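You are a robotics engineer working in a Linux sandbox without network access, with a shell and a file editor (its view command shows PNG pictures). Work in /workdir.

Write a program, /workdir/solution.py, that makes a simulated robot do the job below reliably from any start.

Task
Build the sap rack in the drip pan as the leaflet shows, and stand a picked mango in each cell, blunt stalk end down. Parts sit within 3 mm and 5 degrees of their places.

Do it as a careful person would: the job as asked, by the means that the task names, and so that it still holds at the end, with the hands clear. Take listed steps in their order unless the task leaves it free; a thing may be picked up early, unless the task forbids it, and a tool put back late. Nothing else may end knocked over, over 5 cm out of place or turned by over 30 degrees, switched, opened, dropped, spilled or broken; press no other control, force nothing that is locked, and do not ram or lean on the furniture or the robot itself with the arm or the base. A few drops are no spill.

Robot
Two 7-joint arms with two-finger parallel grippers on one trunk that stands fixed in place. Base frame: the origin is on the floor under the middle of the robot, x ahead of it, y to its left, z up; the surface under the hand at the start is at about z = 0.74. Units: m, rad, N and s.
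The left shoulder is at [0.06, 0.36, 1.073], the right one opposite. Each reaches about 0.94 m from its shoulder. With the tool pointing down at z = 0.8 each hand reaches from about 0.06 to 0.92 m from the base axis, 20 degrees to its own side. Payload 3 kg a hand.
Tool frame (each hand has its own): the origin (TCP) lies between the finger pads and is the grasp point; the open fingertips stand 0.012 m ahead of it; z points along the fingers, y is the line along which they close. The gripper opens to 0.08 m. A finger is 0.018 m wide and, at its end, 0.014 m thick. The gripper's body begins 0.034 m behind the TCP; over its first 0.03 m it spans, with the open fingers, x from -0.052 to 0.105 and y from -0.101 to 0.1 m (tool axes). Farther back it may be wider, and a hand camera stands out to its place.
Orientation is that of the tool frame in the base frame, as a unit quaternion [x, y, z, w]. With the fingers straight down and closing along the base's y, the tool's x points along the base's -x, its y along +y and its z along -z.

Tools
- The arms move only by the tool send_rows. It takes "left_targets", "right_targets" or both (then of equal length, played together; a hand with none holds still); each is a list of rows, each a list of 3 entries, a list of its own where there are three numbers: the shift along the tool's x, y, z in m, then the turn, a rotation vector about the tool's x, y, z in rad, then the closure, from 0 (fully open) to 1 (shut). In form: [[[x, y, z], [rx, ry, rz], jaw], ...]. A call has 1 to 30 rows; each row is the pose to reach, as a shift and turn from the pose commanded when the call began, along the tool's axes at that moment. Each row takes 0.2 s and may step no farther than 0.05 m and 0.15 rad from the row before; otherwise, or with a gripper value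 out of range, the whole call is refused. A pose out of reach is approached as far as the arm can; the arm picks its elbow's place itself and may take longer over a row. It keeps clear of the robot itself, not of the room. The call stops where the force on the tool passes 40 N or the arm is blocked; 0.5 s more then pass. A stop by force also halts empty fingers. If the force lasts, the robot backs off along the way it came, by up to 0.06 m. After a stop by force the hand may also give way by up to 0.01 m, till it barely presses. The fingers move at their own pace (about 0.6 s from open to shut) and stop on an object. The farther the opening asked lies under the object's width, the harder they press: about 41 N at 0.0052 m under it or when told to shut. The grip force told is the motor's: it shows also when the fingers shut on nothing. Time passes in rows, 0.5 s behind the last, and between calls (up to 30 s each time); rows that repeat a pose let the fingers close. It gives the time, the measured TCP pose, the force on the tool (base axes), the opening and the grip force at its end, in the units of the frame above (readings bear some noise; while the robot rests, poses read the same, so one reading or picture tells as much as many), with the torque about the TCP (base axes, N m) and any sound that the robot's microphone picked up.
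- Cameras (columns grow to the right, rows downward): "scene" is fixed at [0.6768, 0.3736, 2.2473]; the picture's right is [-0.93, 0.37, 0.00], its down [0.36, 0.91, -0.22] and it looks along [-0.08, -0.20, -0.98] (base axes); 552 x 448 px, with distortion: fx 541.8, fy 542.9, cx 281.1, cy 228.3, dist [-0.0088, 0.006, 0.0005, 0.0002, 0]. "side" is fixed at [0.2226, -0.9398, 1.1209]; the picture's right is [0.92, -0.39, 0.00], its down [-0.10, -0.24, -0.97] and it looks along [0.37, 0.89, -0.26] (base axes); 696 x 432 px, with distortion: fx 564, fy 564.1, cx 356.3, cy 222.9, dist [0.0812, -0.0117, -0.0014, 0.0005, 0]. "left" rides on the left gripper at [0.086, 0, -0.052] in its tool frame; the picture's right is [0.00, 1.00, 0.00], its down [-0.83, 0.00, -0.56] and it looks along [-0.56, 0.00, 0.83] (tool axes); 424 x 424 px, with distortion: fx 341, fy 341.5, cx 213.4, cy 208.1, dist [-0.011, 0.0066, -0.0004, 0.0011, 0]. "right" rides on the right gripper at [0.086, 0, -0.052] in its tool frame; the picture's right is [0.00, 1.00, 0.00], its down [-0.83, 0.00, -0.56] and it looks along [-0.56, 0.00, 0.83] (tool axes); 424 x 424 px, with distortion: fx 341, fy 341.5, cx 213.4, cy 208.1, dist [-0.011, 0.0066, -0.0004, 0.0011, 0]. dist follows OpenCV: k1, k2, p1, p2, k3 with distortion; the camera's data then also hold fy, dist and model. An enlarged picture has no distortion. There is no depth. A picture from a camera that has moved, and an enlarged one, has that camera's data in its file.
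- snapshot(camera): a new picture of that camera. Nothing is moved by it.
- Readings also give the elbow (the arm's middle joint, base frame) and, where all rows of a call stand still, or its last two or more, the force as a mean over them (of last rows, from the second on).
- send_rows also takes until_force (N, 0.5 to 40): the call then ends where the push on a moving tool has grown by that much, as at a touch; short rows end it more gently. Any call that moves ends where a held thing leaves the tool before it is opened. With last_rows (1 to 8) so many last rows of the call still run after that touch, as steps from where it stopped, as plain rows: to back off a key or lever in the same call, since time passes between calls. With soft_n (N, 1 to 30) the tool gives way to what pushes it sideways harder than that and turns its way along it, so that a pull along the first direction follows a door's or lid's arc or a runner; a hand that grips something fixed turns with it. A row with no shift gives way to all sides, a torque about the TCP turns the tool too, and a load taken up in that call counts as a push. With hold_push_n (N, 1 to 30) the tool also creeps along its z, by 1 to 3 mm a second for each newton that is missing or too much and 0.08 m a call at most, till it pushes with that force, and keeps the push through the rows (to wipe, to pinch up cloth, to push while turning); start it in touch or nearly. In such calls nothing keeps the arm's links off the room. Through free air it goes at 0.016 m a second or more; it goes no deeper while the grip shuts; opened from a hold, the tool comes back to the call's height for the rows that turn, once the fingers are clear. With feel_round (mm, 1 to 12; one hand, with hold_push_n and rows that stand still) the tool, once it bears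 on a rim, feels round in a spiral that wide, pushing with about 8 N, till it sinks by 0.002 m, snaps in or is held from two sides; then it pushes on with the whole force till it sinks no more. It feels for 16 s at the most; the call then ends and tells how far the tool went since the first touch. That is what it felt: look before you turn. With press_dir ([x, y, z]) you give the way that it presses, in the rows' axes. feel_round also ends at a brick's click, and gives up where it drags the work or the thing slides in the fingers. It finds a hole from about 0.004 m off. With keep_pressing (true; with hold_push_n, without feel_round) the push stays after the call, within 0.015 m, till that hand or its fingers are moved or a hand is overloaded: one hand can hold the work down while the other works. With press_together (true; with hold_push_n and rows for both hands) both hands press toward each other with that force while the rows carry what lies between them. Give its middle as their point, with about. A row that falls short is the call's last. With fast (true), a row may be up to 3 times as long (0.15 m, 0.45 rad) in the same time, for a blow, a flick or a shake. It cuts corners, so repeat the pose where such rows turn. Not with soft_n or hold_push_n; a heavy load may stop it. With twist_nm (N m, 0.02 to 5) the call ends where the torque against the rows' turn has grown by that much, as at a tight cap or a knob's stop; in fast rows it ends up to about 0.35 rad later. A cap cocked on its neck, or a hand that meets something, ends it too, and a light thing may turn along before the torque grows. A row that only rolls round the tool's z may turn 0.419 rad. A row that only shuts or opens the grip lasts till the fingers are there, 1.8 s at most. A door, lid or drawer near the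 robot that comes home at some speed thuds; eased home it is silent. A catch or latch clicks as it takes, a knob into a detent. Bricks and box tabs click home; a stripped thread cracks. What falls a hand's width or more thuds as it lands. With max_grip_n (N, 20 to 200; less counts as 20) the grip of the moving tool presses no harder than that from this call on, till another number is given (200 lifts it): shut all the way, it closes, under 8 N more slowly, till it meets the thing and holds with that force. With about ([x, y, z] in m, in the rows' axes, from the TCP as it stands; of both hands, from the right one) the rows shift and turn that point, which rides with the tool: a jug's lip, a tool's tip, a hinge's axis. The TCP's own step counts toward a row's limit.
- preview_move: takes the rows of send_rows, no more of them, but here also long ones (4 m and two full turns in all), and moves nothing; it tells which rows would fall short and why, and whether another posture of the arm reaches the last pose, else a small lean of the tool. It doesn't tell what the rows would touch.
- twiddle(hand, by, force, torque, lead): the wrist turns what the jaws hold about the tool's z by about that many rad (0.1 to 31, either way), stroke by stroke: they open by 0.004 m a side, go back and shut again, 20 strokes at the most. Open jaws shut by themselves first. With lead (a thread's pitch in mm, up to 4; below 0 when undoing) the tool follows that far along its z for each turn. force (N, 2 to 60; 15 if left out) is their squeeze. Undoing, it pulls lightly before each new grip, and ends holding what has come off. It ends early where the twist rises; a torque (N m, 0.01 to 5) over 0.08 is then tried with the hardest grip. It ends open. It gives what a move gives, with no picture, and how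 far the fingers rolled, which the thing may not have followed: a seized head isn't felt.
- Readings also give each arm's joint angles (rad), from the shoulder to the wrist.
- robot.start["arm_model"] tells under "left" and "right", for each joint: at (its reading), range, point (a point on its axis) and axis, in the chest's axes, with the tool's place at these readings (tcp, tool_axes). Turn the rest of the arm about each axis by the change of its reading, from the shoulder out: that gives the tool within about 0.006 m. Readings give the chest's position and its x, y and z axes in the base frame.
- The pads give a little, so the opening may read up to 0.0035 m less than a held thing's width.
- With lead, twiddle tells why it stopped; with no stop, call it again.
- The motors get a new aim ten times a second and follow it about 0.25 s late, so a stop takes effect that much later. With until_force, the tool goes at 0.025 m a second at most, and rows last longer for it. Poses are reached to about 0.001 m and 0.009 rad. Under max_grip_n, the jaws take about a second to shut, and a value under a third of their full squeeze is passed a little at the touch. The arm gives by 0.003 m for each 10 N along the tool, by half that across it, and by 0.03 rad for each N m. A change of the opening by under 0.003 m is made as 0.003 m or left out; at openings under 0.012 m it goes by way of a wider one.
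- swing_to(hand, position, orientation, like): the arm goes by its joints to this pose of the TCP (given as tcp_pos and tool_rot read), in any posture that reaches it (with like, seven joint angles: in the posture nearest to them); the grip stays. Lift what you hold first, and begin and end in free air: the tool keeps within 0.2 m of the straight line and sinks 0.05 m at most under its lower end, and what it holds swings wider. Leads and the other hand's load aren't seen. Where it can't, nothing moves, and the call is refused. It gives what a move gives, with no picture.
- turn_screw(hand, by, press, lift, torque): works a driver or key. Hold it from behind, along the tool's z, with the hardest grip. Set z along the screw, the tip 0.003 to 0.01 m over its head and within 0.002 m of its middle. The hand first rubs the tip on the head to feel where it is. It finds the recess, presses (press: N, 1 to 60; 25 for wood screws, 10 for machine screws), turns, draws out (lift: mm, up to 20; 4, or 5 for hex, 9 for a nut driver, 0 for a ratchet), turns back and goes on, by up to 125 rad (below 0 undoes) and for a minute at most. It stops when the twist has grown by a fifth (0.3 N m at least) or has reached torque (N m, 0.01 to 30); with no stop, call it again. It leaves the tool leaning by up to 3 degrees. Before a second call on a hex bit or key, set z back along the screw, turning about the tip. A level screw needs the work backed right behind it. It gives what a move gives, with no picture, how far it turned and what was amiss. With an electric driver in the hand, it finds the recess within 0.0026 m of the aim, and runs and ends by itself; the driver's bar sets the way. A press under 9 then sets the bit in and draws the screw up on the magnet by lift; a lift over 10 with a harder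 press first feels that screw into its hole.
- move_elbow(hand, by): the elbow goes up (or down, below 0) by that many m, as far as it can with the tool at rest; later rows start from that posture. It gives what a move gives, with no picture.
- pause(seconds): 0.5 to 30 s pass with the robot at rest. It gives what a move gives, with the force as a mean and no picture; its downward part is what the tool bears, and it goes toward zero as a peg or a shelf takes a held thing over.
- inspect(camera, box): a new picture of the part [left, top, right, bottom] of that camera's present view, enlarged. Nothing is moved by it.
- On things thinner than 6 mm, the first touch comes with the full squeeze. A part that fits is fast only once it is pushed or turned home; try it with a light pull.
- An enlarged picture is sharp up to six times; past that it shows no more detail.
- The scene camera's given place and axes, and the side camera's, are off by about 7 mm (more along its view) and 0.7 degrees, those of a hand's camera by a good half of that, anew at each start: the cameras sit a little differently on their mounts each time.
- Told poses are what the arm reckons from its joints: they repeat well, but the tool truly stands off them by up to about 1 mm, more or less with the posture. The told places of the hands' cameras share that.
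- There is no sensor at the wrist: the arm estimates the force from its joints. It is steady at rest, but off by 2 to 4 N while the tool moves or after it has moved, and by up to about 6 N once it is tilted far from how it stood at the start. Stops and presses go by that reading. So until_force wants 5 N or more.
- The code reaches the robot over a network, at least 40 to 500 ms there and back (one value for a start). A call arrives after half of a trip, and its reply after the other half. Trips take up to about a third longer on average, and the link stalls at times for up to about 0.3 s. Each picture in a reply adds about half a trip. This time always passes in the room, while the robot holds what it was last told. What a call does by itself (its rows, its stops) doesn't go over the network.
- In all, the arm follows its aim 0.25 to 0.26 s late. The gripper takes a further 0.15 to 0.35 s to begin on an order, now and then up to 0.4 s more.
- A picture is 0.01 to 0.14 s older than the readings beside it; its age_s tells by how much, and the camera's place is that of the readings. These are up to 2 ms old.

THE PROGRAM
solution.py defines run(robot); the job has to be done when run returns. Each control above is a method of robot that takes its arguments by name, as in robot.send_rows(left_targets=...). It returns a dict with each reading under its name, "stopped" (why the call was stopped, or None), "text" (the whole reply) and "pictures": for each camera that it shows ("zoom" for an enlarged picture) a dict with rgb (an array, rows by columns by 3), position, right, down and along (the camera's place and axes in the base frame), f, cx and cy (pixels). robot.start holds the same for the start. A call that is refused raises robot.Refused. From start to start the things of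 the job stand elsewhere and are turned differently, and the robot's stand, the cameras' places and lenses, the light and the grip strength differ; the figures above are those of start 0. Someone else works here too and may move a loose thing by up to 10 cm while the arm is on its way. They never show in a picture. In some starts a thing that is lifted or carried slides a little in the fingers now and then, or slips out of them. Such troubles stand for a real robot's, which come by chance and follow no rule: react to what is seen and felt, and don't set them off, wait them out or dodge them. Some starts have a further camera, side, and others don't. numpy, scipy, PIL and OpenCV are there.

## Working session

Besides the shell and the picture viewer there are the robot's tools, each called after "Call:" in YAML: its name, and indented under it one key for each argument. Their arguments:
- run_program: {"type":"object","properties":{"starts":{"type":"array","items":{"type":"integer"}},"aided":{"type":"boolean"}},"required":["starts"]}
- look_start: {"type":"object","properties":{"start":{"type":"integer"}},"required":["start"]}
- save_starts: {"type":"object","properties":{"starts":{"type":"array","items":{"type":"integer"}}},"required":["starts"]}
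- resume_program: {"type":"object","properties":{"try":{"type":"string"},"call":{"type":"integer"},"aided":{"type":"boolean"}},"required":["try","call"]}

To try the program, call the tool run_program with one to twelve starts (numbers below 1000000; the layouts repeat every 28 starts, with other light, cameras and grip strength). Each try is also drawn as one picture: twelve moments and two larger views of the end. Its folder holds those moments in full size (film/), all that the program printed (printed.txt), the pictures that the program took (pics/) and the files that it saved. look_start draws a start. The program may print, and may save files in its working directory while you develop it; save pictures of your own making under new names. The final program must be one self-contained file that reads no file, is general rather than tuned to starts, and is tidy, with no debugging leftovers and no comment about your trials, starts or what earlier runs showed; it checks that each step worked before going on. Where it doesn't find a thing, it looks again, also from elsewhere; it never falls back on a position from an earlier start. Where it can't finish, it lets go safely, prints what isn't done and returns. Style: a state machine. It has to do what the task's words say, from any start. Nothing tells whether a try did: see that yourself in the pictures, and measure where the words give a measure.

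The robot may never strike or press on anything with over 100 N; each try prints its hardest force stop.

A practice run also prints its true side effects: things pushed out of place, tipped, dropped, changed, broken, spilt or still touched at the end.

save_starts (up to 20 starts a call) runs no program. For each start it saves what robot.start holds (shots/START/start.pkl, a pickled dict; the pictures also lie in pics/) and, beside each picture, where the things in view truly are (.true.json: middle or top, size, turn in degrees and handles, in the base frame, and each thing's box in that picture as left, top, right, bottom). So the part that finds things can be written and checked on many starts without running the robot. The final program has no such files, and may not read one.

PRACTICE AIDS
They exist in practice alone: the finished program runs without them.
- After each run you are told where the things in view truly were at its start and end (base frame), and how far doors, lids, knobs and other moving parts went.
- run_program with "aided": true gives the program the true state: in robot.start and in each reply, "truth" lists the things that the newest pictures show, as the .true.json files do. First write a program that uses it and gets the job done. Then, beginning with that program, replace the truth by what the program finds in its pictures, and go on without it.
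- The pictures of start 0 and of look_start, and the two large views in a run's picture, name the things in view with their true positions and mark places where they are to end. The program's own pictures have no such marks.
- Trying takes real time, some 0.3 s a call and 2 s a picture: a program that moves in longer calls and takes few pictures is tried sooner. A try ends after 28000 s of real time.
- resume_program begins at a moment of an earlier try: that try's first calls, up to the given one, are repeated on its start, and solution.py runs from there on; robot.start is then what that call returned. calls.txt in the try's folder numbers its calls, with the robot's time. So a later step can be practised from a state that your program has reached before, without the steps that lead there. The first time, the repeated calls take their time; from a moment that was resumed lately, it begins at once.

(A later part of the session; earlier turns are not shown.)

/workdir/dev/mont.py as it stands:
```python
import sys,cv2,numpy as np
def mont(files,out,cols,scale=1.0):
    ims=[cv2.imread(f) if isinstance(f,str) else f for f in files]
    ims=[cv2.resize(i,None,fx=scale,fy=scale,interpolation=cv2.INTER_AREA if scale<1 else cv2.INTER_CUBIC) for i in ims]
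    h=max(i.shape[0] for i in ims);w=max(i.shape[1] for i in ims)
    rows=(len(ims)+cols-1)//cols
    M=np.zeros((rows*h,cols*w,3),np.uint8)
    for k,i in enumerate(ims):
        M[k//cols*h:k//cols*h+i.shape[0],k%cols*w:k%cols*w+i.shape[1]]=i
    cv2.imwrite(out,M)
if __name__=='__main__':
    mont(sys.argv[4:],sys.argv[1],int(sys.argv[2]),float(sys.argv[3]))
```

```bash
cd /workdir; cat src/c_vision.py
```

```text
# ---------------------------------------------------------------- seeing

WOOD_CHROMA = np.array([0.18, -0.21])


def chroma(rgb):
    logs = np.log(rgb + 8)
    return logs[..., ::2] - logs[..., 1:2]


def colour_cast(pictures):
    """How far a camera's colours are off, judged by the wood that fills most of its pictures."""
    values = np.concatenate([chroma(cv2.blur(p["rgb"].astype(np.float32), (3, 3))).reshape(-1, 2)
                             for p in pictures])
    warmth = values[:, 0] - values[:, 1]
    low, high = np.percentile(warmth, (45, 85))
    return np.median(values[(warmth > low) & (warmth < high)], axis=0) - WOOD_CHROMA


def lookup(image, pixels):
    """The image's values at an array of pixel places."""
    places = pixels.reshape(len(pixels), -1, 2).astype(np.float32)
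    values = cv2.remap(image, places, None, cv2.INTER_LINEAR, borderMode=cv2.BORDER_REPLICATE)
    return values.reshape(pixels.shape[:-1] + image.shape[2:])


class View:
    """A picture of a hand's camera, with a map of the likelihood of each colour."""

    def __init__(self, picture, arm):
        self.arm, self.opening = arm, arm.opening
        self.told = self.tool = arm.pose
        self.hands = [(arm.pose, finger_shape(arm.opening)[1].blocks),
                      (arm.other.pose, finger_shape(arm.other.opening)[1].blocks),
                      (arm.other.pose, HAND_BLOCKS)]
        self.picture = picture
        self.focal = picture["f"]
        self.centre = np.array([picture["cx"], picture["cy"]]) - 0.3
        self.rgb = cv2.GaussianBlur(picture["rgb"].astype(np.float32), (0, 0), 0.8)
        self.classify()

    def classify(self):
        red, blue = np.moveaxis(chroma(self.rgb) - self.arm.cast, -1, 0)
        warm, green, light = (red - blue) / 2, -(red + blue) / 2, self.rgb.mean(axis=2)
        grey = ramp(warm, 0.15, 0.09) * ramp(warm, -0.2, -0.12) * ramp(green, 0.14, 0.08)
        maps = dict(orange=ramp(warm, 0.32, 0.44), green=ramp(green, 0.08, 0.17),
                    blue=ramp(warm, -0.1, -0.26) * ramp(green, 0.16, 0.08),
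                    grey=grey, steel=grey, pale=grey * ramp(light, 50, 70), dark=grey * ramp(light, 125, 50))
        maps["ivory"] = maps["pale"] * ramp(blue, 0, -0.06)
        self.maps = {name: values.astype(np.float32) for name, values in maps.items()}

    def changes(self, earlier):
        """This view with only what has come since an earlier one from the same place, taken for steel."""
        pixels = np.indices(self.rgb.shape[1::-1]).T
        before = lookup(earlier.rgb, (pixels - self.centre) / self.focal * earlier.focal + earlier.centre)
        before *= np.median((self.rgb + 8) / (before + 8), axis=(0, 1))
        change = np.linalg.norm(self.rgb - before, axis=2)
        view, noise = copy(self), 2 * np.median(change)
        view.rgb, view.maps = 0 * self.rgb, dict(steel=ramp(change - noise, 2, 26).astype(np.float32))
        return view

    @property
    def camera(self):
        return self.tool @ self.arm.mount

    def place_of(self, body):
        """The body's pose at the time of this picture."""
        return self.tool @ body.frame if body.base is self.arm else body.pose

    def project(self, points):
        """Pixels and depths."""
        local = apply(inverse(self.camera), points)
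        depth = np.maximum(local[..., 2], 1e-3)
        return local[..., :2] / depth[..., None] * self.focal + self.centre, depth

    def holds(self, pixels):
        return ((pixels > 3) & (pixels < np.array(self.rgb.shape[1::-1]) - 4)).all(axis=-1)

    def unexplained(self, colour, bodies):
        """The map of a colour without what these bodies take up."""
        rest = self.maps[colour].copy()
        for body in bodies:
            pixels, depth = self.project(apply(self.place_of(body), body.kind.corners))
            if depth.min() > 0.02:
                cv2.fillConvexPoly(rest, cv2.convexHull(pixels.round().astype(np.int32)), 0)
        return cv2.morphologyEx(rest, cv2.MORPH_OPEN, np.ones((3, 3)))

    def screens(self, bodies):
        """The (pose, blocks) of all that can hide something in this picture."""
        found = list(self.hands)
        for body in bodies:
            found += [(self.place_of(body) @ local, shape.blocks)
                      for shape, local in body.kind.pieces if len(shape.blocks)]
        return found

    def hidden(self, points, screens):
        covered = np.zeros(len(points), bool)
        for frame, blocks in screens:
            back = inverse(frame)
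            start = apply(back, points)
            way = apply(back, self.camera[:3, 3]) - start + 1e-9
            bounds = np.stack([blocks[..., 0].min(axis=0), blocks[..., 1].max(axis=0)], axis=-1)
            near = np.flatnonzero(rays_hit(start, way, bounds[None]) & ~covered)
            covered[near] = rays_hit(start[near], way[near], blocks)
        return covered

    def edges(self, shape, frame, screens):
        """Visible samples: points, pixels, outward normals, outline flags, weights, pixels per m."""
        points, along, outward, outline = shape.facing(apply(inverse(frame), self.camera[:3, 3]))
        world = apply(frame, points)
        pixels, depth = self.project(world)
        along, outward = (self.project(apply(frame, points + 1e-4 * way))[0] - pixels
                          for way in (along, unit(outward)))
        scale = self.focal / depth
        weight = np.minimum(np.linalg.norm(along, axis=1) / (1e-4 * scale), 1)
        normal = unit(along[:, ::-1] * (1, -1))
        normal[(normal * outward).sum(axis=1) < 0] *= -1
        keep = self.holds(pixels) & (depth > 0.02) & (weight > 0.15)
        keep[keep] = ~self.hidden(world[keep], screens)
        return [a[keep] for a in (world, pixels, normal, outline, weight, scale)]

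    def match(self, shape, frame, screens, reach):
        """Look across each visible sample, about `reach` far, for an edge of the shape's colour."""
        points, pixels, normal, outline, weight, scale = self.edges(shape, frame, screens)
        if not len(points):
            return None
        spread = np.maximum(reach * scale, 1.5)
        steps = span(min(1.5 * spread.max(), 60) + 3, 1.0)
        line = pixels[:, None] + steps[:, None] * normal[:, None]
        sideways = normal[:, None, ::-1] * (1, -1)
        profile = sum(lookup(self.rgb, line + k * sideways) for k in (-1.5, 0, 1.5)) / 3
        colour = lookup(self.maps[shape.colour], line)
        if shape.colour == "steel":     # it mirrors the table at its rim, and differs only in hue
            profile = np.dstack([profile, 80 * colour])
        slope = np.linalg.norm(np.gradient(profile, axis=1), axis=2)
        inside, outside = np.roll(colour, 2, axis=1), np.roll(colour, -2, axis=1)
        evidence = np.where(outline[:, None], inside * (1 - 0.5 * outside), 0.7 * inside * outside)
        peak = (slope >= np.roll(slope, 1, 1)) & (slope > np.roll(slope, -1, 1)) & (slope > 2)
        peak[:, :2] = peak[:, -2:] = False
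        merit = peak * slope / (slope + 10) * (0.1 + evidence)
        rows = np.arange(len(points))
        best = (merit * np.exp(-0.5 * (steps / spread[:, None]) ** 2)).argmax(axis=1)
        best = np.clip(best, 1, len(steps) - 2)
        before, at, after = (slope[rows, best + k] for k in (-1, 0, 1))
        fraction = 0.5 * (before - after) / np.minimum(before - 2 * at + after, -1e-6)
        miss = steps[best] + np.clip(fraction, -0.5, 0.5)
        tolerance = np.maximum(0.5 * reach * scale, 0.6)
        good = peak[rows, best] & (evidence[rows, best] > 0.25) & (abs(miss) < 2 * tolerance)
        camera = inverse(self.camera)
        local = apply(camera, points)
        pull = np.c_[normal, -(normal * local[:, :2]).sum(axis=1) / local[:, 2]] * scale[:, None]
        return Match(points, pull @ camera[:3, :3], miss,
                     merit[rows, best] * np.sqrt(weight) / (1 + (miss / tolerance) ** 2) ** 2,
                     weight * outline * (0.2 if shape.colour == "steel" else 1), good)


def rays_hit(start, way, blocks):
    """Whether a block lies on the way from each start, leaving out its first bit."""
    enter = (blocks[None, :, :, 0] + 0.15 * MM - start[:, None]) / way[:, None]
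    leave = (blocks[None, :, :, 1] - 0.15 * MM - start[:, None]) / way[:, None]
    first, last = np.minimum(enter, leave).max(axis=2), np.maximum(enter, leave).min(axis=2)
    return (np.minimum(last, 1) > np.maximum(first, 2.2 * MM / np.linalg.norm(way, axis=1)[:, None])).any(axis=1)


@dataclass
class Match:
    points: np.ndarray
    pull: np.ndarray        # pixels across the edge for each metre that a point moves
    miss: np.ndarray        # pixels from the sample to the edge found
    weight: np.ndarray
    outline: np.ndarray     # how much of the outline each sample stands for
    confirmed: np.ndarray   # whether it lies on an edge of the right colour

    def slopes(self, frame):
        """How the samples move across their edges with a small motion in this frame."""
        pull = self.pull @ frame[:3, :3]
        return np.c_[pull, np.cross(apply(inverse(frame), self.points), pull)]


def leeway(x, y, z, roll, pitch, yaw):
    """Standard deviations of a pose along its own axes, from millimetres and degrees."""
    return np.array([x * MM, y * MM, z * MM, roll * DEG, pitch * DEG, yaw * DEG])


ON_TABLE = leeway(10, 10, 0.4, 0.1, 0.1, 5)
ARM_ERROR = leeway(0.2, 0.2, 0.2, 0.04, 0.04, 0.06)
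OTHER_ARM_ERROR = leeway(1, 1, 1, 0.15, 0.15, 0.15)
MOUNT_ERROR = leeway(4, 4, 8, 0.5, 0.5, 0.5)
COARSE = (4, 3, 2, 1.2, 0.8, 0.6)
ROUGH = (9, 6) + COARSE
FINE = (1.5, 1, 0.7, 0.5)


def fit(free, views, scene, reaches=COARSE, calibrate=False):
    """Move the bodies in `free` (body: leeway) so that their edges lie on those in the views.

    With `calibrate`, the camera's mount is fitted too, with the fingers as a further target.
    Gives for each body the share of its visible outline that was confirmed, along its worst free axis.
    """
    bodies, arm = list(free), views[0].arm
    stations = [next(i for i, other in enumerate(views) if gap(other.told, view.told)[0] < MM)
                for view in views]
    sigma = np.concatenate([*free.values(), *[ARM_ERROR if view.arm is arm else OTHER_ARM_ERROR for view in views],
                            MOUNT_ERROR if calibrate else np.full(6, 1e-9)])
    state = np.zeros(len(sigma))
    for view in views:
        view.tool = view.told
    start, mount = [body.frame for body in bodies], arm.mount
    scene = list(scene) + [b for body in bodies for b in [body] + body.riders if b not in scene]
    for reach in reaches:
        normal, gradient = np.diag(sigma ** -2), -state / sigma ** 2
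        seen, confirmed = np.zeros((2, len(bodies), 3))

        def add(match, *terms):
            slopes = np.zeros((len(match.miss), len(state)))
            for block, frame, sign in terms:
                slopes[:, 6 * block:6 * block + 6] = sign * match.slopes(frame)
            weighted = slopes.T * match.weight
            normal[:] += weighted @ slopes
            gradient[:] += weighted @ match.miss

        for view, station in zip(views, stations):
            screens, tool = view.screens(scene), view.tool
            lens = (len(bodies) + len(views), view.camera, -1)
            for i, body in enumerate(bodies):
                place = view.place_of(body)
                terms = [(i, place, 1), lens]
                if body.base is not view.arm:
                    terms.append((len(bodies) + station, tool, -1))
                for shape, local in body.pieces(without=bodies):
                    match = view.match(shape, place @ local, screens, reach * MM)
                    if match:
                        add(match, *terms)
                        telling = match.outline[:, None] * unit(match.pull @ place[:3, :3]) ** 2
                        seen[i] += telling.sum(axis=0)
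                        confirmed[i] += telling[match.confirmed].sum(axis=0)
            match = calibrate and view.match(finger_shape(view.opening)[0], tool, [], reach * MM / 3)
            if match:
                match.weight *= 0.2
                add(match, lens)
        state += np.linalg.solve(normal, gradient)
        blocks = state.reshape(-1, 6)
        for body, frame, step in zip(bodies, start, blocks):
            body.frame = frame @ from_vector(step)
        for view, station in zip(views, stations):
            view.tool = view.told @ from_vector(blocks[len(bodies) + station])
        arm.mount = mount @ from_vector(blocks[-1])
    overall = confirmed.sum(axis=1) / np.maximum(seen.sum(axis=1), 15)
    by_axis = np.where(sigma.reshape(-1, 6)[:len(bodies), :3] >= MM, (confirmed + 5) / (seen + 5), 1)
    return dict(zip(bodies, np.minimum(overall, by_axis.min(axis=1))))


def find_mount(views):
    """A first measure of how a camera sits on its hand, from the fingers in its views."""
    arm, results = views[0].arm, []
    for offset in grid((-3, 3), (-3, 3), (-7, 0, 7)):
        arm.mount = arm.MOUNT @ shift(*offset * MM)
        fit({}, views, [], ROUGH, calibrate=True)
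        matches = [view.match(finger_shape(view.opening)[0], view.tool, [], 0.3 * MM) for view in views]
        results.append((sum(match.confirmed.sum() for match in matches if match), arm.mount))
    arm.mount = max(results, key=lambda result: result[0])[1]


def search(body, places, views, scene):
    """Put the body where its colours stand out most, and give that contrast, from 0 to 1.

    `places` are frames, shifts for each of them (both in the base frame) and the blur to look with.
    """
    frames, shifts, blur = places
    others = [other for other in scene if other is not body and other.base is not body]
    scores = np.zeros((len(frames), len(shifts)))
    counts = np.zeros(len(frames))
    for view in views:
        screens, softened = view.screens(others), {}
        for i, frame in enumerate(frames):
            own = [(frame @ local, shape.blocks) for shape, local in body.pieces() if len(shape.blocks)]
            for shape, local in body.pieces():
                points, _, normal, outline, weight, scale = view.edges(shape, frame @ local, screens + own)
                chosen = np.flatnonzero(outline)
                if not len(chosen):
                    continue
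                stride = len(chosen) // 50 + 1
                chosen = chosen[::stride]
                if shape.colour not in softened:
                    width = max(0.5 * blur * np.median(scale), 0.5)
                    softened[shape.colour] = cv2.GaussianBlur(view.maps[shape.colour], (0, 0), width)
                colour = softened[shape.colour]
                pixels = view.project(points[chosen] + shifts[:, None])[0]
                across = normal[chosen] * np.maximum(blur * scale[chosen], 1.5)[:, None]
                contrast = (lookup(colour, pixels - across) - lookup(colour, pixels + across))
                scores[i] += stride * (contrast * view.holds(pixels)) @ weight[chosen]
                counts[i] += stride * weight[chosen].sum()
    scores /= np.maximum(counts, 0.7 * counts.max() + 1)[:, None]
    i, j = np.unravel_index(scores.argmax(), scores.shape)
    body.pose = shift(*shifts[j]) @ frames[i]
    return scores[i, j]


def nearby(body, distance, angle, step):
    """Frames, shifts and blur to search for the body slid over the table and turned about the vertical."""
    place = body.pose
    radius = np.linalg.norm(body.corners[:, :2] - place[:2, 3], axis=1).max()
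    frames = [spun(place, a) for a in span(angle, 1.5 * step / min(radius, 0.2))]
    return frames, grid(span(distance, step), span(distance, step), [0]), max(0.8 * step, 1.5 * MM)


def slid(body, pivot, along, up, angle):
    """The same for the body slid and turned between two faces, which lie across the pivot's y."""
    step = min(3 * DEG, 4 * MM / np.linalg.norm(body.kind.corners, axis=1).max())
    frames = [pivot @ turn(y=a) @ inverse(pivot) @ body.pose for a in span(angle, step)]
    return frames, grid(span(along, 2.5 * MM), [0], span(up, 2.5 * MM)) @ pivot[:3, :3].T, 2 * MM


def rocked(body):
    """The same for a part that may have slid along its slot in a store, and lean in it."""
    foot = body.pose @ shift(z=6 * MM)
    frames = [foot @ turn(x=a) @ inverse(foot) @ body.pose for a in span(10 * DEG, 2.5 * DEG)]
    return (frames, *slid(body, foot, 45 * MM, 0, 0)[1:])


def leaning(body):
    """The same for a mango that leans in its cell."""
    foot = shift(*body.pose[:3, 3] - 0.035 * UP)
    frames = [foot @ turn(x, y) @ inverse(foot) @ body.pose for x, y in grid(*[span(21 * DEG, 7 * DEG)] * 2)]
    return frames, grid(*[span(4 * MM, 2 * MM)] * 3), 2 * MM


def best_fit(body, freedom, frames, views, scene):
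    """Fit the body starting from each of the frames and keep the best. Gives its share."""
    results = []
    for body.frame in frames:
        results.append((fit({body: freedom}, views, scene)[body], body.frame))
    share, body.frame = max(results, key=lambda result: result[0])
    return share


def trace(body, freedom, places, views, scene):
    """Fit the body where it is thought to be; if that leaves doubt, search the other places too."""
    share = fit({body: freedom}, views, scene)[body]
    if share < 0.75:
        first = body.frame
        search(body, places, views, scene)
        share = best_fit(body, freedom, [first, body.frame], views, scene)
    return share


class Hunt:
    """A search for a flat part that lies anyhow: guesses climb to where its outline has the most contrast."""

    def __init__(self, kind, views, known):
        shape = kind.pieces[0][0]
        rim = np.flatnonzero(shape.normals[:, 1, 1] > 0.5)
        rim = rim[np.linspace(0, len(rim) - 1, 40).astype(int)]
        self.middle = kind.corners.mean(axis=0)
        self.points, self.outward = shape.points[rim] * (1, 0, 1) - self.middle, shape.normals[rim, 0]
        self.maps = {view: view.unexplained("ivory" if kind is PLATE else shape.colour, known) for view in views}
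        self.random = np.random.default_rng(0)

    def guesses(self, view, count=3000):
        """Poses on the patches of colour in a view; most of them lie nearly flat or stand nearly upright."""
        colour, random = self.maps[view].astype(float) ** 3 + 1e-9, self.random
        cells = random.choice(colour.size, count, p=colour.ravel() / colour.sum())
        pixels = np.transpose(np.unravel_index(cells, colour.shape)[::-1])
        rays = np.c_[(pixels - view.centre) / view.focal, np.ones(count)] @ view.camera[:3, :3].T
        heights = TABLE + 0.11 * random.random(count) ** 2
        tilts = random.standard_cauchy((count, 2)) * (6, 12) + np.outer(random.random(count) < 0.6, (0, 90))
        frames = np.tile(np.eye(4), (count, 1, 1))
        frames[:, :3, :3] = Rotation.from_euler("ZYX", np.c_[360 * random.random(count), tilts] * DEG).as_matrix()
        frames[:, :3, 3] = view.camera[:3, 3] + rays * ((heights - view.camera[2, 3]) / rays[:, 2])[:, None]
        return frames

    def contrast(self, frames, blur):
        probes = np.r_[self.points - blur * self.outward, self.points + blur * self.outward]
        total, count = np.zeros(len(frames)), np.full(len(frames), 0.5)
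        for view, colour in self.maps.items():
            seen = view.holds(view.project(frames[:, :3, 3])[0])
            if seen.any():
                near = frames[seen]
                pixels = view.project(probes @ near[:, :3, :3].transpose(0, 2, 1) + near[:, None, :3, 3])[0]
                squareness = abs((unit(view.camera[:3, 3] - near[:, :3, 3]) * near[:, :3, 1]).sum(axis=1))
                inside, outside = np.hsplit(lookup(cv2.GaussianBlur(colour, (0, 0), 350 * blur), pixels), 2)
                weight = np.logical_and(*np.hsplit(view.holds(pixels), 2)) * (0.2 + squareness[:, None])
                total[seen] += (weight * (inside - outside)).mean(axis=1)
                count[seen] += weight.mean(axis=1)
        return total / count

    def best(self, count):
        """The part's likeliest poses, all different."""
        frames = np.concatenate([guesses[self.contrast(guesses, 10 * MM).argsort()[-16:]]
                                 for guesses in map(self.guesses, self.maps)])
        radius = np.linalg.norm(self.middle * 2 + self.points, axis=1).max()
        for blur in np.geomspace(10 * MM, 2 * MM, 24):
            steps = self.random.normal(size=(30, 6)) * blur * (0.7, 0.7, 0.7, 25, 0.7 / radius, 1 / radius)
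            moves = [np.eye(4), *map(from_vector, steps), *(turn(y=k * np.pi / 2) for k in (1, 2, 3))]
            tries = frames[:, None] @ np.array(moves)
            scores = self.contrast(tries.reshape(-1, 4, 4), blur).reshape(len(frames), -1)
            frames, scores = tries[np.arange(len(frames)), scores.argmax(axis=1)], scores.max(axis=1)
        found = []
        while len(found) < count and scores.max() > 0.1:
            found.append(frames[scores.argmax()])
            scores[np.linalg.norm(frames[:, :3, 3] - found[-1][:3, 3], axis=1) < 0.02] = 0
        return [frame @ shift(*-self.middle) for frame in found]


class TableMap:
    """The views laid flat over the table, to find things by their footprints."""
    STEP = 3 * MM
    X, Y = np.arange(0.15, 1.15, STEP), np.arange(-0.7, 0.7, STEP)

    def __init__(self, views):
        self.views = views
        self.cells = np.stack(np.meshgrid(self.X, self.Y, [0.0]), axis=-1)[:, :, 0]

    def layer(self, colour, height):
        total, count = 0, 0
        for view in self.views:
            points = self.cells + (0, 0, TABLE + height)
            pixels, depth = view.project(points)
            inside = view.holds(pixels) & (depth > 0.05)
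            inside[inside] = ~view.hidden(points[inside], view.screens([]))
            total, count = total + inside * lookup(view.maps[colour], pixels), count + inside
        return (total / np.maximum(count, 1)).astype(np.float32)

    def find(self, footprint, height, count, yaws, apart=0.04):
        """The best places (x, y, yaw) for a footprint: rectangles (colour, weight, x0, x1, y0, y1)."""
        colours = {row[0] for row in footprint}
        layers = {colour: self.layer(colour, height) for colour in colours}
        reach = np.hypot(*np.abs([row[2:] for row in footprint]).reshape(-1, 2, 2).max(axis=(0, 2)))
        x, y = np.meshgrid(*[span(reach, self.STEP / MM)] * 2)
        scores = []
        for yaw in yaws:
            u, v = x * np.cos(yaw) + y * np.sin(yaw), y * np.cos(yaw) - x * np.sin(yaw)
            kernels = dict.fromkeys(colours, 0)
            for colour, weight, x0, x1, y0, y1 in footprint:
                inside = (u > x0) & (u < x1) & (v > y0) & (v < y1)
                kernels[colour] = kernels[colour] + weight * inside / inside.sum()
            scores.append(sum(cv2.filter2D(layers[colour], -1, kernel.astype(np.float32),
                                           borderType=cv2.BORDER_CONSTANT)
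                              for colour, kernel in kernels.items()))
        best, which = np.max(scores, axis=0), np.argmax(scores, axis=0)
        places = []
        while len(places) < count and best.max() > 0.15:
            cell = np.unravel_index(best.argmax(), best.shape)
            places.append((*self.cells[cell][:2], yaws[which[cell]]))
            best[np.linalg.norm(self.cells - self.cells[cell], axis=-1) < apart] = 0
        return places


def island(colour, half_x, half_y, y=0, margin=14, weight=1.0):
    """A footprint: a patch of a colour with none of it round about."""
    share = half_x * half_y / ((half_x + margin) * (half_y + margin))
    return [(colour, weight / (1 - share), -half_x, half_x, y - half_y, y + half_y),
            (colour, -weight / (1 - share), -half_x - margin, half_x + margin,
             y - half_y - margin, y + half_y + margin)]


FOOTPRINTS = {
    PAN: (island("grey", 165, 66) + [("dark", 0.25, x - 10, x + 10, -55, 55) for x in (-138, 138)]
          + [("dark", -0.5, -110, 110, -50, 50)], 12 * MM),
    STAND: ([row for y in (0, 42, 84) for row in island("orange", 52, 8, y, weight=1 / 3)]
            + [("pale", 0.3, -52, 52, -95, -35)], 30 * MM),
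    REST: ([row for y in (21, 63) for row in island("blue", 152, 8, y, weight=0.5)]
           + [("grey", 0.2, -140, 140, y - 5, y + 5) for y in (-63, -21)], 26 * MM),
    LEAFLET: ([("pale", 1, -205, 205, 0, 45), ("pale", -0.6, -210, 210, -35, 0),
               ("pale", -0.2, -260, -215, 0, 30), ("pale", -0.2, 215, 260, 0, 30)], 0.0),
    MANGO: (island("green", 50, 23, margin=10), 25 * MM),
    ROD: (island("grey", 140, 4, margin=9), 7 * MM),
}
```

```bash
cd /workdir; cat src/d_arm.py; cat dev/debug.py dev/sab.py
```

```text
# ---------------------------------------------------------------- arms

class Chain:
    """An arm's kinematics, for many postures at once."""
    EASY = np.array([0, 0.2, 0, 2.0, 0, 0.9, -0.785])
    STRAIN = np.array([0.3, 0.3, 1.0, 0.1, 0.3, 0.1, 0.05])
    SEEDS = np.array([[swivel, 0.3, 0, 2.0, wrist, 0.9, roll] for roll in (-2.9, -0.8, 1.3)
                      for swivel, wrist in ((0, 0), (0.6, -1.2), (0.6, 1.2))])

    def __init__(self, model, chest):
        self.home = np.array(model["at"])
        self.low, self.high = np.array(model["range"]).T
        self.low[3] = 0.55      # at a straighter elbow the arm has no reach to spare
        self.axes, self.points = unit(np.array(model["axis"])), np.array(model["point"]) + chest
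        self.tool = pose(Rotation.from_matrix(np.array(model["tool_axes"]).T).as_matrix(),
                         np.array(model["tcp"]) + chest)

    def forward(self, joints):
        """Tool poses, and the joints' axes and places."""
        frames = np.tile(np.eye(4), (len(joints), 1, 1))
        axes, points = [], []
        for axis, point, angle in zip(self.axes, self.points, (joints - self.home).T):
            axes.append(frames[:, :3, :3] @ axis)
            points.append(frames[:, :3, :3] @ point + frames[:, :3, 3])
            skew, angle = np.cross(np.eye(3), axis), angle[:, None, None]
            frames[:, :3, :3] @= np.eye(3) + np.sin(angle) * skew + (1 - np.cos(angle)) * (skew @ skew)
            frames[:, :3, 3] = points[-1] - frames[:, :3, :3] @ point
        return frames @ self.tool, np.stack(axes, axis=1), np.stack(points, axis=1)

    def follow(self, targets, joints, steps=12, ease=0.0):
        """Postures that reach the targets from those given, and their costs (inf: out of reach)."""
        for step in range(steps + 1):
            tools, axes, points = self.forward(joints)
            twist = Rotation.from_matrix(targets[:, :3, :3] @ tools[:, :3, :3].transpose(0, 2, 1))
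            error = np.c_[targets[:, :3, 3] - tools[:, :3, 3], 0.3 * twist.as_rotvec()]
            if step == steps:
                break
            slopes = np.concatenate([np.cross(axes, tools[:, None, :3, 3] - points), 0.3 * axes], axis=2)
            drift = self.STRAIN * (self.EASY - joints) + 3 * (
                np.maximum(self.low + 0.4 - joints, 0) - np.maximum(joints - self.high + 0.4, 0))
            drift *= ease * (step < steps - 6)
            rest = error - (drift[:, None] @ slopes)[:, 0]
            change = drift + (slopes @ np.linalg.solve(
                slopes.transpose(0, 2, 1) @ slopes + 3e-4 * np.eye(6), rest[..., None]))[..., 0]
            change /= np.maximum(1, abs(change).max(axis=1, keepdims=True) / 0.4)
            joints = np.clip(joints + change, self.low, self.high)
        room = np.minimum(joints - self.low, self.high - joints).min(axis=1)
        wrung, wrist_straight = abs(joints[:, 0]) - 1.5, 0.25 - joints[:, 5]
        cost = ((self.STRAIN * (joints - self.EASY) ** 2).sum(axis=1)
                + (15, 4, 4) @ np.maximum([0.35 - room, wrung, wrist_straight], 0))
        return joints, np.where((np.linalg.norm(error, axis=1) < MM) & (room > 0.15), cost, np.inf)

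    def solve(self, targets):
        """The easiest posture for each target, and its cost."""
        count, rows = len(self.SEEDS), np.arange(len(targets))
        joints, cost = self.follow(np.repeat(targets, count, axis=0),
                                   np.tile(self.SEEDS, (len(targets), 1)), steps=30, ease=0.3)
        best = rows * count + cost.reshape(-1, count).argmin(axis=1)
        return joints[best], cost[best]


def hand_balls(opening, side):
    """Centres and radii of balls that fill the hand and the wrist, in the tool frame."""
    half = opening / MM / 2
    rows = [(0, y, z, 20.5) for y in np.linspace(-85, 85, 13) for z in (-53, -70, -88)]
    rows += [(x, y, -41, 7) for x in (-11, 11) for y in np.linspace(-91, 91, 15)]
    rows += [(-44, y, z, 10) for y in (-9, 9) for z in (-52, -72)]
    rows += [(92, y, -63, 19.5) for y in (-3, 3)] + [(x, 0, 0.4 * x - 105, 7) for x in (35, 50, 65)]
    rows += [(0, 0, z, 46) for z in (-140, -175, -210, -245)]
    rows += [(-45, 45 * side, -130, 34), (-62, 62 * side, -125, 31),
             (0, -70 * side, -120, 18), (0, -95 * side, -105, 18)]
    for finger in (-1, 1):
        rows += [(x, finger * (half + 7.5), z, 7.5) for x in (-3.5, 3.5) for z in (4.5, -3)]
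        rows += [(0, finger * (half + 14), -13, 9), (0, finger * (half + 18), -25, 9.5)]
    return np.array(rows) * MM


def clearance(first, second):
    """For each pair of postures, the least distance between two sets of balls (centres, radii)."""
    apart = np.linalg.norm(first[0][..., None, :] - second[0][..., None, :, :], axis=-1)
    return (apart - first[1][:, None] - second[1]).min(axis=(-2, -1))


def distances(centres, radii, slabs, floor=TABLE):
    """For each set of balls, the least distance to the table and the slabs."""
    least = (centres[..., 2] - radii).min(axis=-1) - floor
    for frame, half, rounding in slabs:
        outside = abs(apply(inverse(frame), centres)) - half
        apart = np.linalg.norm(np.maximum(outside, 0), axis=-1) + np.minimum(outside.max(axis=-1), 0)
        least = np.minimum(least, (apart - radii).min(axis=-1) - rounding)
    return least


class Setback(Exception):
    """A step did not work out."""


class NoWay(Setback):
    """A move could not even begin."""


class Arm:
    """One arm with its gripper and camera. `link` holds the robot and its latest readings."""
    MOUNT = shift(0.086, 0, -0.052) @ turn(y=-34.2 * DEG) @ turn(z=90 * DEG)
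    WIDE, HALF_OPEN = 0.08, 0.05

    def __init__(self, link, name):
        self.link, self.name = link, name
        self.side = 1 if name == "left" else -1
        start = link.robot.start
        self.chain = Chain(start["arm_model"][name], np.array(start["chest position"]))
        self.shoulder = self.chain.points[1]
        self.lens = start["pictures"][name]
        self.mount, self.cast = self.MOUNT, np.zeros(2)
        self.closure = self.load_width = 0.0
        self.riders = []
        self.grudges = []
        self.rest = self.chain.solve((shift(0.3, self.side * 0.58, TABLE + 0.44) @ POINT_DOWN)[None])[0][0]
        self.parked = self.bulk(self.rest)

    @property
    def other(self):
        return next(arm for arm in self.link.arms if arm is not self)

    def read(self, key):
        return np.array(self.link.readings[f"{self.name}_{key}"])

    @property
    def pose(self):
        return pose(Rotation.from_quat(self.read("tool_rot")).as_matrix(), self.read("tcp_pos"))

    @property
    def joints(self):
        return self.read("joint angles")

    @property
    def opening(self):
        return float(self.read("gripper_width"))

    @property
    def squeeze(self):
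        return float(self.read("grip_force"))

    def links(self, joints):
        """Centres and radii of balls that fill the forearm, for each posture."""
        _, axes, points = self.chain.forward(joints)
        elbow, wrist, hinge = points[:, 3], points[:, 5], axes[:, 5]
        centres = [elbow + (wrist - elbow) * f for f in np.linspace(0, 0.8, 6)]
        centres += [wrist - self.side * hinge * across - (wrist - elbow) * back
                    for across, back in ((0, 0), (0.07, 0), (0.07, 0.2), (0.05, 0.4))]
        return np.stack(centres, axis=1), np.array([0.075] * 3 + [0.06] * 3 + [0.058] * 4)

    def balls(self, joints, opening, load=()):
        """The same for the forearm, the hand and its load."""
        tools, (links, radii) = self.chain.forward(joints)[0], self.links(joints)
        carried = np.concatenate([hand_balls(opening, self.side), np.reshape(load, (-1, 4))])
        centres = np.einsum("nij,kj->nki", tools[:, :3, :3], carried[:, :3]) + tools[:, None, :3, 3]
        return np.concatenate([centres, links], axis=1), np.r_[carried[:, 3], radii]

    def bulk(self, joints):
        """Balls round the arm in a posture, wide enough for the robot to let the other arm near them."""
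        (tool,), _, (points,) = self.chain.forward(joints[None])
        elbow, wrist = points[3], points[5]
        return [ball(*point / MM, radius) for point, radius in (
            (self.shoulder, 205), (self.shoulder - 0.2 * UP, 150), (elbow, 150), ((elbow + wrist) / 2, 130),
            (wrist, 130), (apply(tool, (0, 0, -0.06)), 130))]

    def reluctance(self, postures):
        """A cost for postures like those that have led to trouble; half of it if only the wrist differs."""
        return sum(cost / 2 * (abs(postures - joints)[:, :count].max(axis=1) < 0.3)
                   for joints, cost in self.grudges for count in (4, 7))

    def reaches(self, tool):
        return np.isfinite(self.chain.solve(tool[None])[1][0])

    def load(self):
        return [(*apply(body.frame, row[:3]), row[3]) for body in self.riders for row in body.kind.balls]

    def send(self, steps, **options):
        """Send shifts and turns as rows. Gives why they were stopped, or None."""
        rows = [[list(map(float, step[:3])), list(map(float, step[3:])), self.closure] for step in steps]
        return self.link.call("send_rows", **{f"{self.name}_targets": rows}, **options)["stopped"]

    def line(self, target, step=0.025, **options):
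        """Move the tool straight to the target. Gives why it was stopped, or None."""
        while True:
            way = to_vector(inverse(self.pose) @ target)
            count = int(max(np.linalg.norm(way[:3]) / step, np.linalg.norm(way[3:]) / 0.1)) + 1
            stopped = self.send([way * i / count for i in range(1, min(count, 30) + 1)], **options)
            if stopped or count <= 30:
                return stopped

    def glide(self, target, step=0.025, **options):
        """Move straight through free air. A stop that leaves no force behind was noise in the reading."""
        force = self.read("force")
        for _ in range(3):
            stopped = self.line(target, step, **options)
            if gap(self.pose, target)[0] < 3 * MM:
                return
            if stopped and np.linalg.norm(self.read("force") - force) > 5:
                break
        raise Setback(f"the {self.name} hand did not get to its goal: {stopped or 'it fell short'}")

    def settle(self, target):
        """Take up what is left of the way to a near target."""
        for _ in range(3):
            distance, angle = gap(self.pose, target)
            if distance < 0.35 * MM and angle < 0.2 * DEG:
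                break
            self.glide(target, 0.01)

    def swing(self, joints, halvings=2):
        """Go to a posture by the joints; in shorter legs if the robot finds no way."""
        tool = self.chain.forward(joints[None])[0][0]
        try:
            reply = self.link.call("swing_to", hand=self.name, position=tool[:3, 3].tolist(),
                                   orientation=Rotation.from_matrix(tool[:3, :3]).as_quat().tolist(),
                                   like=joints.tolist())
        except NoWay:
            if not halvings or abs(joints - self.joints).max() < 0.2:
                raise
            self.swing((self.joints + joints) / 2, halvings - 1)
            self.swing(joints, halvings - 1)
            return
        if reply["stopped"]:
            raise Setback(f"the {self.name} arm was stopped: {reply['stopped']}")

    def set_opening(self, width, **options):
        self.closure = float(np.clip(1 - width / self.WIDE, 0, 1))
        self.send(np.zeros((2, 6)), **options)

    def close_gently(self, width):
        """Take a soft thing with about 10 N. The fingers close in one go: a bare touch can make them snatch."""
        self.set_opening(width - 6.1 * MM, max_grip_n=20)
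        self.tighten()

    def tighten(self):
        """Make a gentle grip that is too loose a little firmer, by the least steps that the gripper makes."""
        for _ in range(3):
            if self.squeeze < 6.5:
                self.set_opening(self.WIDE * (1 - self.closure) - (3.1 + (self.squeeze < 1.5)) * MM)

    def take(self, body, grip):
        """Close the fingers on a thing, which then rides with the hand."""
        self.load_width = grip.width
        if body.kind is MANGO:
            self.close_gently(grip.width)
        else:
            self.set_opening(0, max_grip_n=45)
        if not self.holds:
            raise Setback(f"the fingers missed the {body.kind.name}")
        body.rebase(self)
        body.frame = inverse(grip.frame)

    @property
    def holds(self):
        """Whether the fingers press on something as wide as what they took."""
        return self.squeeze > 1.5 and abs(self.opening - self.load_width) < 0.2 * self.load_width + 1.5 * MM

    def aim(self, rotation, point, distance):
        """The tool pose with this orientation whose camera sees the point clear of the fingers."""
        seen_at = apply(self.mount, unit(np.array([0, -0.1, 1])) * distance)
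        return pose(rotation[:3, :3], point - rotation[:3, :3] @ seen_at)

    def look(self, points=None, margin=0.012):
        """A picture of the whole view, or enlarged on the points."""
        size = np.array(self.lens["rgb"].shape[1::-1])
        low, high = np.zeros(2), size
        if points is not None:
            local = apply(inverse(self.pose @ self.mount), points)
            depth = np.maximum(local[:, 2:], 0.03)
            pixels = local[:, :2] / depth * self.lens["f"] + (self.lens["cx"], self.lens["cy"])
            border = margin * self.lens["f"] / depth
            low, high = np.clip((pixels - border).min(0), 0, size), np.clip((pixels + border).max(0), 0, size)
        half = max((high - low).max(), size.max() / 5) / 2
        middle = np.clip((low + high) / 2, half, size - half)
        box = [int(round(v)) for v in (*(middle - half), *(middle + half))]
        reply = self.link.call("inspect", camera=self.name, box=box)
        return View(next(iter(reply["pictures"].values())), self)


class Link:
    """The robot and its latest readings."""

    def __init__(self, robot):
        self.robot, self.readings = robot, robot.start
        self.arms = [Arm(self, "right"), Arm(self, "left")]

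    def call(self, control, **arguments):
        try:
            reply = getattr(self.robot, control)(**arguments)
        except self.robot.Refused as refusal:
            raise NoWay(f"{control} was refused: {refusal}") from refusal
        if "left_tcp_pos" in reply:
            self.readings = reply
        if "left the tool" in (reply.get("stopped") or ""):
            raise Setback("a thing has slipped out of the fingers")
        return reply




# ================================================================ debug hooks (never in the final build)
import pickle as _pickle, time as _time, os as _os, traceback as _tb
np.set_printoptions(precision=2, suppress=True, linewidth=200)
_D = dict(n=0, log=[], txt=[], calls=0, t0=_time.time(), truth={})
def _say(*a):
    _D['txt'].append(f"[{_D['calls']}] " + ' '.join(str(x) for x in a))
def _v(T):
    v = to_vector(T); return np.r_[v[:3] / MM, v[3:] / DEG]
def _overlay(view, bodies, scene):
    im = np.ascontiguousarray(view.picture['rgb'][..., ::-1]).copy()
    scene = list(scene) + [b for body in bodies for b in [body] + body.riders if b not in scene]
    sc = view.screens(scene)
    for body in bodies:
        for shape, local in body.pieces(without=bodies):
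            fr = view.place_of(body) @ local
            e = view.edges(shape, fr, sc); m = view.match(shape, fr, sc, 0.6 * MM)
            if m is None: continue
            for p, o, g in zip(e[1], e[3], m.confirmed):
                im[int(round(p[1])), int(round(p[0]))] = ((0, 255, 0) if g else (0, 0, 255)) if o else (255, 255, 0)
    return im
_fit = fit
def fit(free, views, scene, reaches=COARSE, calibrate=False):
    before = {b: b.frame for b in free}
    _ids = {id(b): i for i, b in enumerate(list(scene) + [b for b in free if b not in scene])}
    _D.setdefault('fits', {})[_D['n'] + 1] = dict(
        bodies=[(b.kind.name + ('*' if b.kind is GRIPPED_MANGO else ''), b.frame, getattr(b.base, 'name', None) or _ids.get(id(b.base)), b.seat) for b in list(scene) + [b for b in free if b not in scene]],
        free={_ids[id(b)]: l for b, l in free.items()}, views=[(v.call, v.told) for v in views], call=_D['calls'], reaches=reaches,
        arms={a.name: (a.mount, a.cast) for a in views[0].arm.link.arms})
    r = _fit(free, views, scene, reaches, calibrate)
    _D['n'] += 1
    for b in (free if _D.get('draw', True) or _D['job'].calibrated and len(_D['job'].room.all(PAN)) else ()):
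        _say(f"fit{_D['n']} {b.kind.name} share {r[b]:.2f} moved", _v(inverse(before[b]) @ b.frame), 'at', b.pose[:3, 3] / MM, f"{heading(b.pose)/DEG:.1f}")
    if calibrate: _say('mount', views[0].arm.name, _v(inverse(Arm.MOUNT) @ views[0].arm.mount))
    if free and _D.get('draw', True):
        _os.makedirs('dbg', exist_ok=True)
        cv2.imwrite(f"dbg/{_D['n']:03d}.png", np.hstack([_overlay(v, list(free), scene) for v in (views[:1] + views[1:][-1:])]))
    return r
_vinit = View.__init__
def _vi(self, picture, arm):
    self.call = _D['calls']; _vinit(self, picture, arm)
View.__init__ = _vi
_call = Link.call
def _logged(self, control, **k):
    _D['calls'] += 1
    try:
        r = _call(self, control, **k)
    except NoWay as e:
        _D['calls'] -= 1; _say('REFUSED', control, e); raise
    except Setback as e:
        _D['log'].append((control, k, self.readings)); _say('NOTE lost', control, *[(a.pose[:3, 3] / MM).round() for a in self.arms if a.riders], 'thud' if 'thud' in self.readings['text'] else ''); raise
    _D['log'].append((control, k, r))
    if r.get('stopped'): _say('stopped:', r['stopped'][:110])
    if 'sound' in r.get('text', '').lower() or 'heard' in r.get('text', '').lower(): _say('text:', r['text'][-200:])
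    if control == 'send_rows':
        h = 'left' if 'left_targets' in k else 'right'
        if 'until_force' in k or k[h + '_targets'][-1][0] == [0, 0, 0]:
            _say(h, 'at', np.array(r[h + '_tcp_pos']) / MM, 'F', np.array(r[h + '_force']), 'w', r[h + '_gripper_width'], 'g', r[h + '_grip_force'])
    return r
Link.call = _logged
def _wrap(name):
    f = getattr(Job, name)
    def g(self):
        _say('==', name, f"cpu {_time.process_time():.0f}s real {_time.time()-_D['t0']:.0f}s")
        _D['job'] = self
        _D['draw'] = name not in ('survey', 'take_stock')
        try: r = f(self)
        except Setback as e: _say('SETBACK', e); raise
        finally: open('debug.txt', 'w').write('\n'.join(_D['txt']) + '\n')
        if name == 'choose' and self.plan and not self.plan.goal:
            p = self.plan; _say('NOTE rescue', p.arm.name, p.body.kind.name, f'cost {p.cost:.1f}')
        elif name == 'choose' and self.plan and r is not State.FINISH:
            p = self.plan; _say('plan', p.arm.name, p.body.kind.name, 'seat', p.goal.seat, f'cost {p.cost:.1f}', 'lean', round(np.degrees(np.arcsin(p.grip.frame[0, 2]))), 'x', round(p.grip.frame[0, 3] / MM), 'camx', round(p.grip.frame[0, 0], 1), 'az', round(np.degrees(np.arctan2(p.goal.frame[1, 1], p.goal.frame[0, 1]))), p.over_goal)
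        if name == 'check':
            b = self.plan.body
            if b.kind is MANGO: _say('mango in pan', b.frame[:3, 3] / MM, 'axis', b.frame[:3, 0], f'lean {np.degrees(np.arccos(-b.frame[2, 0])):.0f}')
        if name in ('take_stock',):
            for b in self.room.bodies:
                _say('  ', b.kind.name, b.seat, b.pose[:3, 3] / MM, f"{heading(b.pose)/DEG:.1f}", f"up {b.pose[2,2]:.1f}")
        return r
    setattr(Job, name, g)
for _s in State:
    if _s is not State.DONE: _wrap(_s.name.lower())
_seat_of = seat_of
def seat_of(body):
    r = _seat_of(body); m = body.kind.corners.mean(axis=0)
    f = min(body.kind.seats, key=lambda f: np.linalg.norm(apply(f, m) - apply(body.frame, m)))
    _say('SEAT' if r is not None else 'OFFSEAT', body.kind.name, r, (apply(body.frame, m) - apply(f, m)) / MM, np.degrees(np.arccos(np.minimum(1, abs((body.frame[:3, :2] * f[:3, :2]).sum(axis=0))))))
    return r
_watch = Room.watch
def _w(self, holder, point):
    r = _watch(self, holder, point)
    if not r: _say('NOWATCH')
    return r
Room.watch = _w
def run(robot):
    try: Job(robot).run()
    except Exception: _say(_tb.format_exc()); raise
    finally:
        if 'truth' in robot.start:
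            _T = robot.snapshot(camera='scene')['truth']
            _p = [t for t in _T if t['name'] == 'drip pan']
            if _p:
                _P = inverse(level(*_p[0]['centre'][:2], TABLE, _p[0]['yaw'] * DEG))
                _say('TRUTH', '; '.join(f"{t['name'].split()[-1]} {np.round(apply(_P, t['centre']) / MM).astype(int)} y{(t['yaw'] - _p[0]['yaw'] + 180) % 360 - 180:.0f} t{t['tilt']} h{(t['foot_top_z'][1]-t['foot_top_z'][0])/MM:.0f}" for t in _T if t['name'].split()[-1] in ('plate', 'rod', 'rail', 'divider', 'mango')))
        open('debug.txt', 'w').write('\n'.join(_D['txt']) + '\n')
        _pickle.dump((robot.start, _D['log']), open('log.pkl', 'wb'))
        _pickle.dump(_D.get('fits'), open('fits.pkl', 'wb'))


# ---- practice only: drop parts on purpose
_S = dict(todo=None)
_carry0 = Job.carry
def _carry(self):
    arm, body, plan = self.plan.arm, self.plan.body, self.plan
    if _S['todo'] is None:
        st = arm.link.robot.start
        _S['rng'] = rng = np.random.default_rng(int(abs(st['left_tcp_pos'][0] + st['right_tcp_pos'][1]) * 1e4) + int(st['pictures']['left']['rgb'].sum()) + SAB_SEED)
        _S['todo'] = {k: [int(rng.integers(len(k.seats))), rng.choice(SAB_MODES)] for k in SAB_KINDS}
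    t, rng = _S['todo'].get(body.kind), _S['rng']
    if t and plan.goal.seat is not None and len(body.kind.seats) - len(self.room.free_seats(body.kind)) == t[0]:
        del _S['todo'][body.kind]
        _say('NOTE SABOTAGE', body.kind.name, t[1])
        if t[1] == 'store':
            arm.glide(shift(z=-rng.uniform(0, 0.07)) @ arm.pose @ shift(y=rng.uniform(-7, 7) * MM))
        else:
            self.take_turn(arm)
            stops = self.room.route(arm, plan.over_goal)
            if t[1] == 'way':
                q = np.array([arm.joints] + stops); f = rng.uniform(0.25, 0.85) * (len(q) - 1); i = int(f)
                stops = stops[:i] + [q[i] + (q[i + 1] - q[i]) * (f - i)]
            for q in stops: arm.swing(q)
            if t[1] == 'goal': arm.glide(shift(z=-rng.uniform(0, 0.05)) @ arm.pose @ shift(y=rng.uniform(-4, 4) * MM))
        c = arm.closure
        arm.set_opening(arm.opening + 0.016); arm.set_opening(arm.WIDE * (1 - c))
        T = [t for t in arm.link.robot.snapshot(camera='scene').get('truth', []) if t['name'].split()[-1] == body.kind.name.split()[-1]]
        _say('NOTE lies', [(np.round(np.array(t['centre']) / MM).astype(int).tolist(), t['tilt']) for t in T])
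    return _carry0(self)
Job.carry = _carry
```

```bash
cd /workdir; ls runs | tail -12; cat dev/rep.py; cat dev/m11.py; grep -n "OFFSEAT" -B4 runs/034_start57/debug.txt | cut -c1-190 | head -40; grep -n "OFFSEAT" -B3 runs/034_start64/debug.txt | cut -c1-190 | head -60
```

```text
033_start1
033_start12
033_start3
033_start5
033_start7
033_start9
034_start57
034_start59
034_start60
034_start63
034_start64
034_start65
# offline: rebuild Views from a run's log
import sys; sys.path.insert(0,'/workdir/dev')
from lib import *
import pickle
from mont import mont
np.set_printoptions(precision=2,suppress=True,linewidth=200)
def v6(T):
    v=to_vector(T); return np.r_[v[:3]/MM,v[3:]/DEG]
class R: pass
def load(run):
    st,log=pickle.load(open(f'runs/{run}/log.pkl','rb'))
    r=R(); r.start=st; job=Job(r); link=job.arms[0].link; arms={a.name:a for a in job.arms}; views={}
    for i,(c,k,rep) in enumerate(log,1):
        if 'left_tcp_pos' in rep: link.readings=rep
        if c=='inspect' and k['camera'] in arms: views[i]=View(next(iter(rep['pictures'].values())),arms[k['camera']])
    return job,views,log
class Replay:
    """A robot that gives the logged replies in order."""
    class Refused(Exception): pass
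    def __init__(s,run):
        s.start,s.log=pickle.load(open(f'runs/{run}/log.pkl','rb')); s.i=0
    def __getattr__(s,name):
        def f(**k):
            while s.log[s.i][0]!=name and name=='inspect':
                s.i+=1
            if s.log[s.i][0]!=name: return next(r for c,_,r in s.log[s.i::-1] if 'left_tcp_pos' in r and c!='inspect')
            s.i+=1; return s.log[s.i-1][2]
        return f
def overlay(view,bodies,scene=(),fingers=False,scale=2):
    im=cv2.resize(np.ascontiguousarray(view.picture['rgb'][...,::-1]),None,fx=scale,fy=scale,interpolation=cv2.INTER_CUBIC)
    scene=list(scene)+[b for body in bodies for b in [body]+body.riders if b not in scene]
    sc=view.screens(scene)
    items=[(sh,view.place_of(b)@l,sc) for b in bodies for sh,l in b.pieces(without=bodies)]
    if fingers: items.append((finger_shape(view.opening)[0],view.tool,[]))
    for shape,fr,sc in items:
        e=view.edges(shape,fr,sc); m=view.match(shape,fr,sc,0.6*MM)
        if m is None: continue
        for p,o,g in zip(e[1],e[3],m.confirmed):
            cv2.circle(im,tuple(int(round(x)) for x in (p+0.5)*scale-0.5),1 if scale>1 else 0,((0,255,0) if g else (0,0,255)) if o else (255,255,0),-1)
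    return im

KINDS={k.name:k for k in (PLATE,ROD,RAIL,DIVIDER,MANGO,PAN,STAND,REST,LEAFLET)}; KINDS['mango*']=GRIPPED_MANGO
_cache={}
def refit(run,n):
    """job, free, views, scene as they were before fit number n of a run."""
    if run not in _cache:
        _cache.clear(); _cache[run]=pickle.load(open(f'runs/{run}/log.pkl','rb')),pickle.load(open(f'runs/{run}/fits.pkl','rb'))
    (st,log),fits=_cache[run]; F=fits[n]
    r=R(); r.start=st; job=Job(r); link=job.arms[0].link; arms={a.name:a for a in job.arms}
    for a in job.arms: a.mount,a.cast=F['arms'][a.name]
    def at(i):
        link.readings=next((rep for c,k,rep in log[i-1::-1] if 'left_tcp_pos' in rep),st)
    def view(i):
        at(i); v=View(next(iter(log[i-1][2]['pictures'].values())),arms[log[i-1][1]['camera']]); at(F['call']); return v
    views=[]
    for i,told in F['views']:
        v=view(i); v.told=v.tool=told; views.append(v)
    B=[Body(KINDS[k],f) for k,f,_,_ in F['bodies']]
    for b,(_,_,base,seat) in zip(B,F['bodies']):
        b.seat=seat
        if base is not None: b.base=arms[base] if isinstance(base,str) else B[base]; b.base.riders.append(b)
    job.room.bodies=B; job.view=view; job.log=log
    return job,{B[i]:l for i,l in F['free'].items()},views,B
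# python3 dev/m11.py run:fit ... -> full-size overlays of all views (after the fit)
import sys; sys.path.insert(0,'/workdir/dev')
from rep import *
ims=[]
for a in sys.argv[1:]:
    run,n=a.split(':')
    job,free,views,B=refit(run,int(n))
    r=fit(free,views,B); print(a,[(b.kind.name,round(s,2)) for b,s in r.items()])
    show=[b for b in free if b.kind is not PAN] or list(free)
    for v in views:
        ims.append(overlay(v,show,B))
while len(ims)%2: ims.append(0*ims[0])
cv2.imwrite('/tmp/a.png',np.vstack([np.hstack(ims[k:k+2]) for k in range(0,len(ims),2)]))
800-[416] fit511 drip pan share 0.78 moved [ 0.27 -0.45 -0.68  0.01  0.05  0.12] at [601.32 -63.2  739.94] 82.6
801-[416] fit512 drip pan share 0.31 moved [ 0.44 -0.28  0.1   0.01  0.06  0.07] at [600.39 -68.97 740.61] 82.5
802-[416] fit513 drip pan share 0.38 moved [-0.4  -0.32  0.1   0.02  0.05  0.18] at [601.89 -57.92 740.82] 82.6
803-[416] fit514 end plate share 0.83 moved [-0.89 -1.61  3.32 -1.35  0.26 -0.03] at [ 584.62 -198.7   745.64] 172.5
804:[416] OFFSEAT end plate None [ 0.49 -0.67  3.31] [0.27 1.35]
--
827-[416] fit537 mango share 0.48 moved [ 0.86  0.09 -0.02 -0.    0.04 -1.86] at [ 774.58 -116.26  763.61] 127.2
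828-[416] fit538 mango share 0.80 moved [-0.29  1.62 -0.1  -0.    0.02  1.79] at [ 772.26 -111.95  763.37] -58.2
829-[416] fit539 mango share 0.37 moved [-0.94  0.87 -0.01 -0.   -0.03  0.63] at [ 765.73 -116.86  763.4 ] -50.0
830-[416] fit540 end plate share 0.78 moved [-0.92 -1.63  3.36 -1.35  0.3  -0.01] at [ 584.66 -198.69  745.69] 172.6
831:[416] OFFSEAT end plate None [ 0.51 -0.68  3.35] [0.3  1.35]
998-[755] fit548 cell divider share 0.61 moved [-2.07 -0.69  2.75 -0.69  0.49 -0.02] at [670.48  40.57 806.17] -172.1
999-[755] fit549 cell divider share 0.67 moved [-0.78 -0.3   0.76 -0.35  0.14 -0.01] at [671.21  40.96 806.94] -172.1
1000-[755] fit550 cell divider share 0.61 moved [-2.07 -0.69  2.75 -0.69  0.49 -0.02] at [670.48  40.57 806.17] -172.1
1001:[755] OFFSEAT cell divider None [ 0.66 -2.65  3.51] [0.63 1.03]
1002-[755] fit551 cell divider share 0.71 moved [ 1.19  0.3   2.41 -0.45  0.46 -0.31] at [657.92 107.49 806.05] -172.4
1003-[755] fit552 cell divider share 0.70 moved [ 0.29  0.08  0.56 -0.04  0.05  0.  ] at [657.63 107.36 806.61] -172.4
1004-[755] fit553 cell divider share 0.70 moved [-0.75  0.43  0.62 -0.46  0.31 -0.28] at [657.38 107.28 806.76] -172.4
1005:[755] OFFSEAT cell divider None [-0.54  1.64  2.97] [0.6  0.58]
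```

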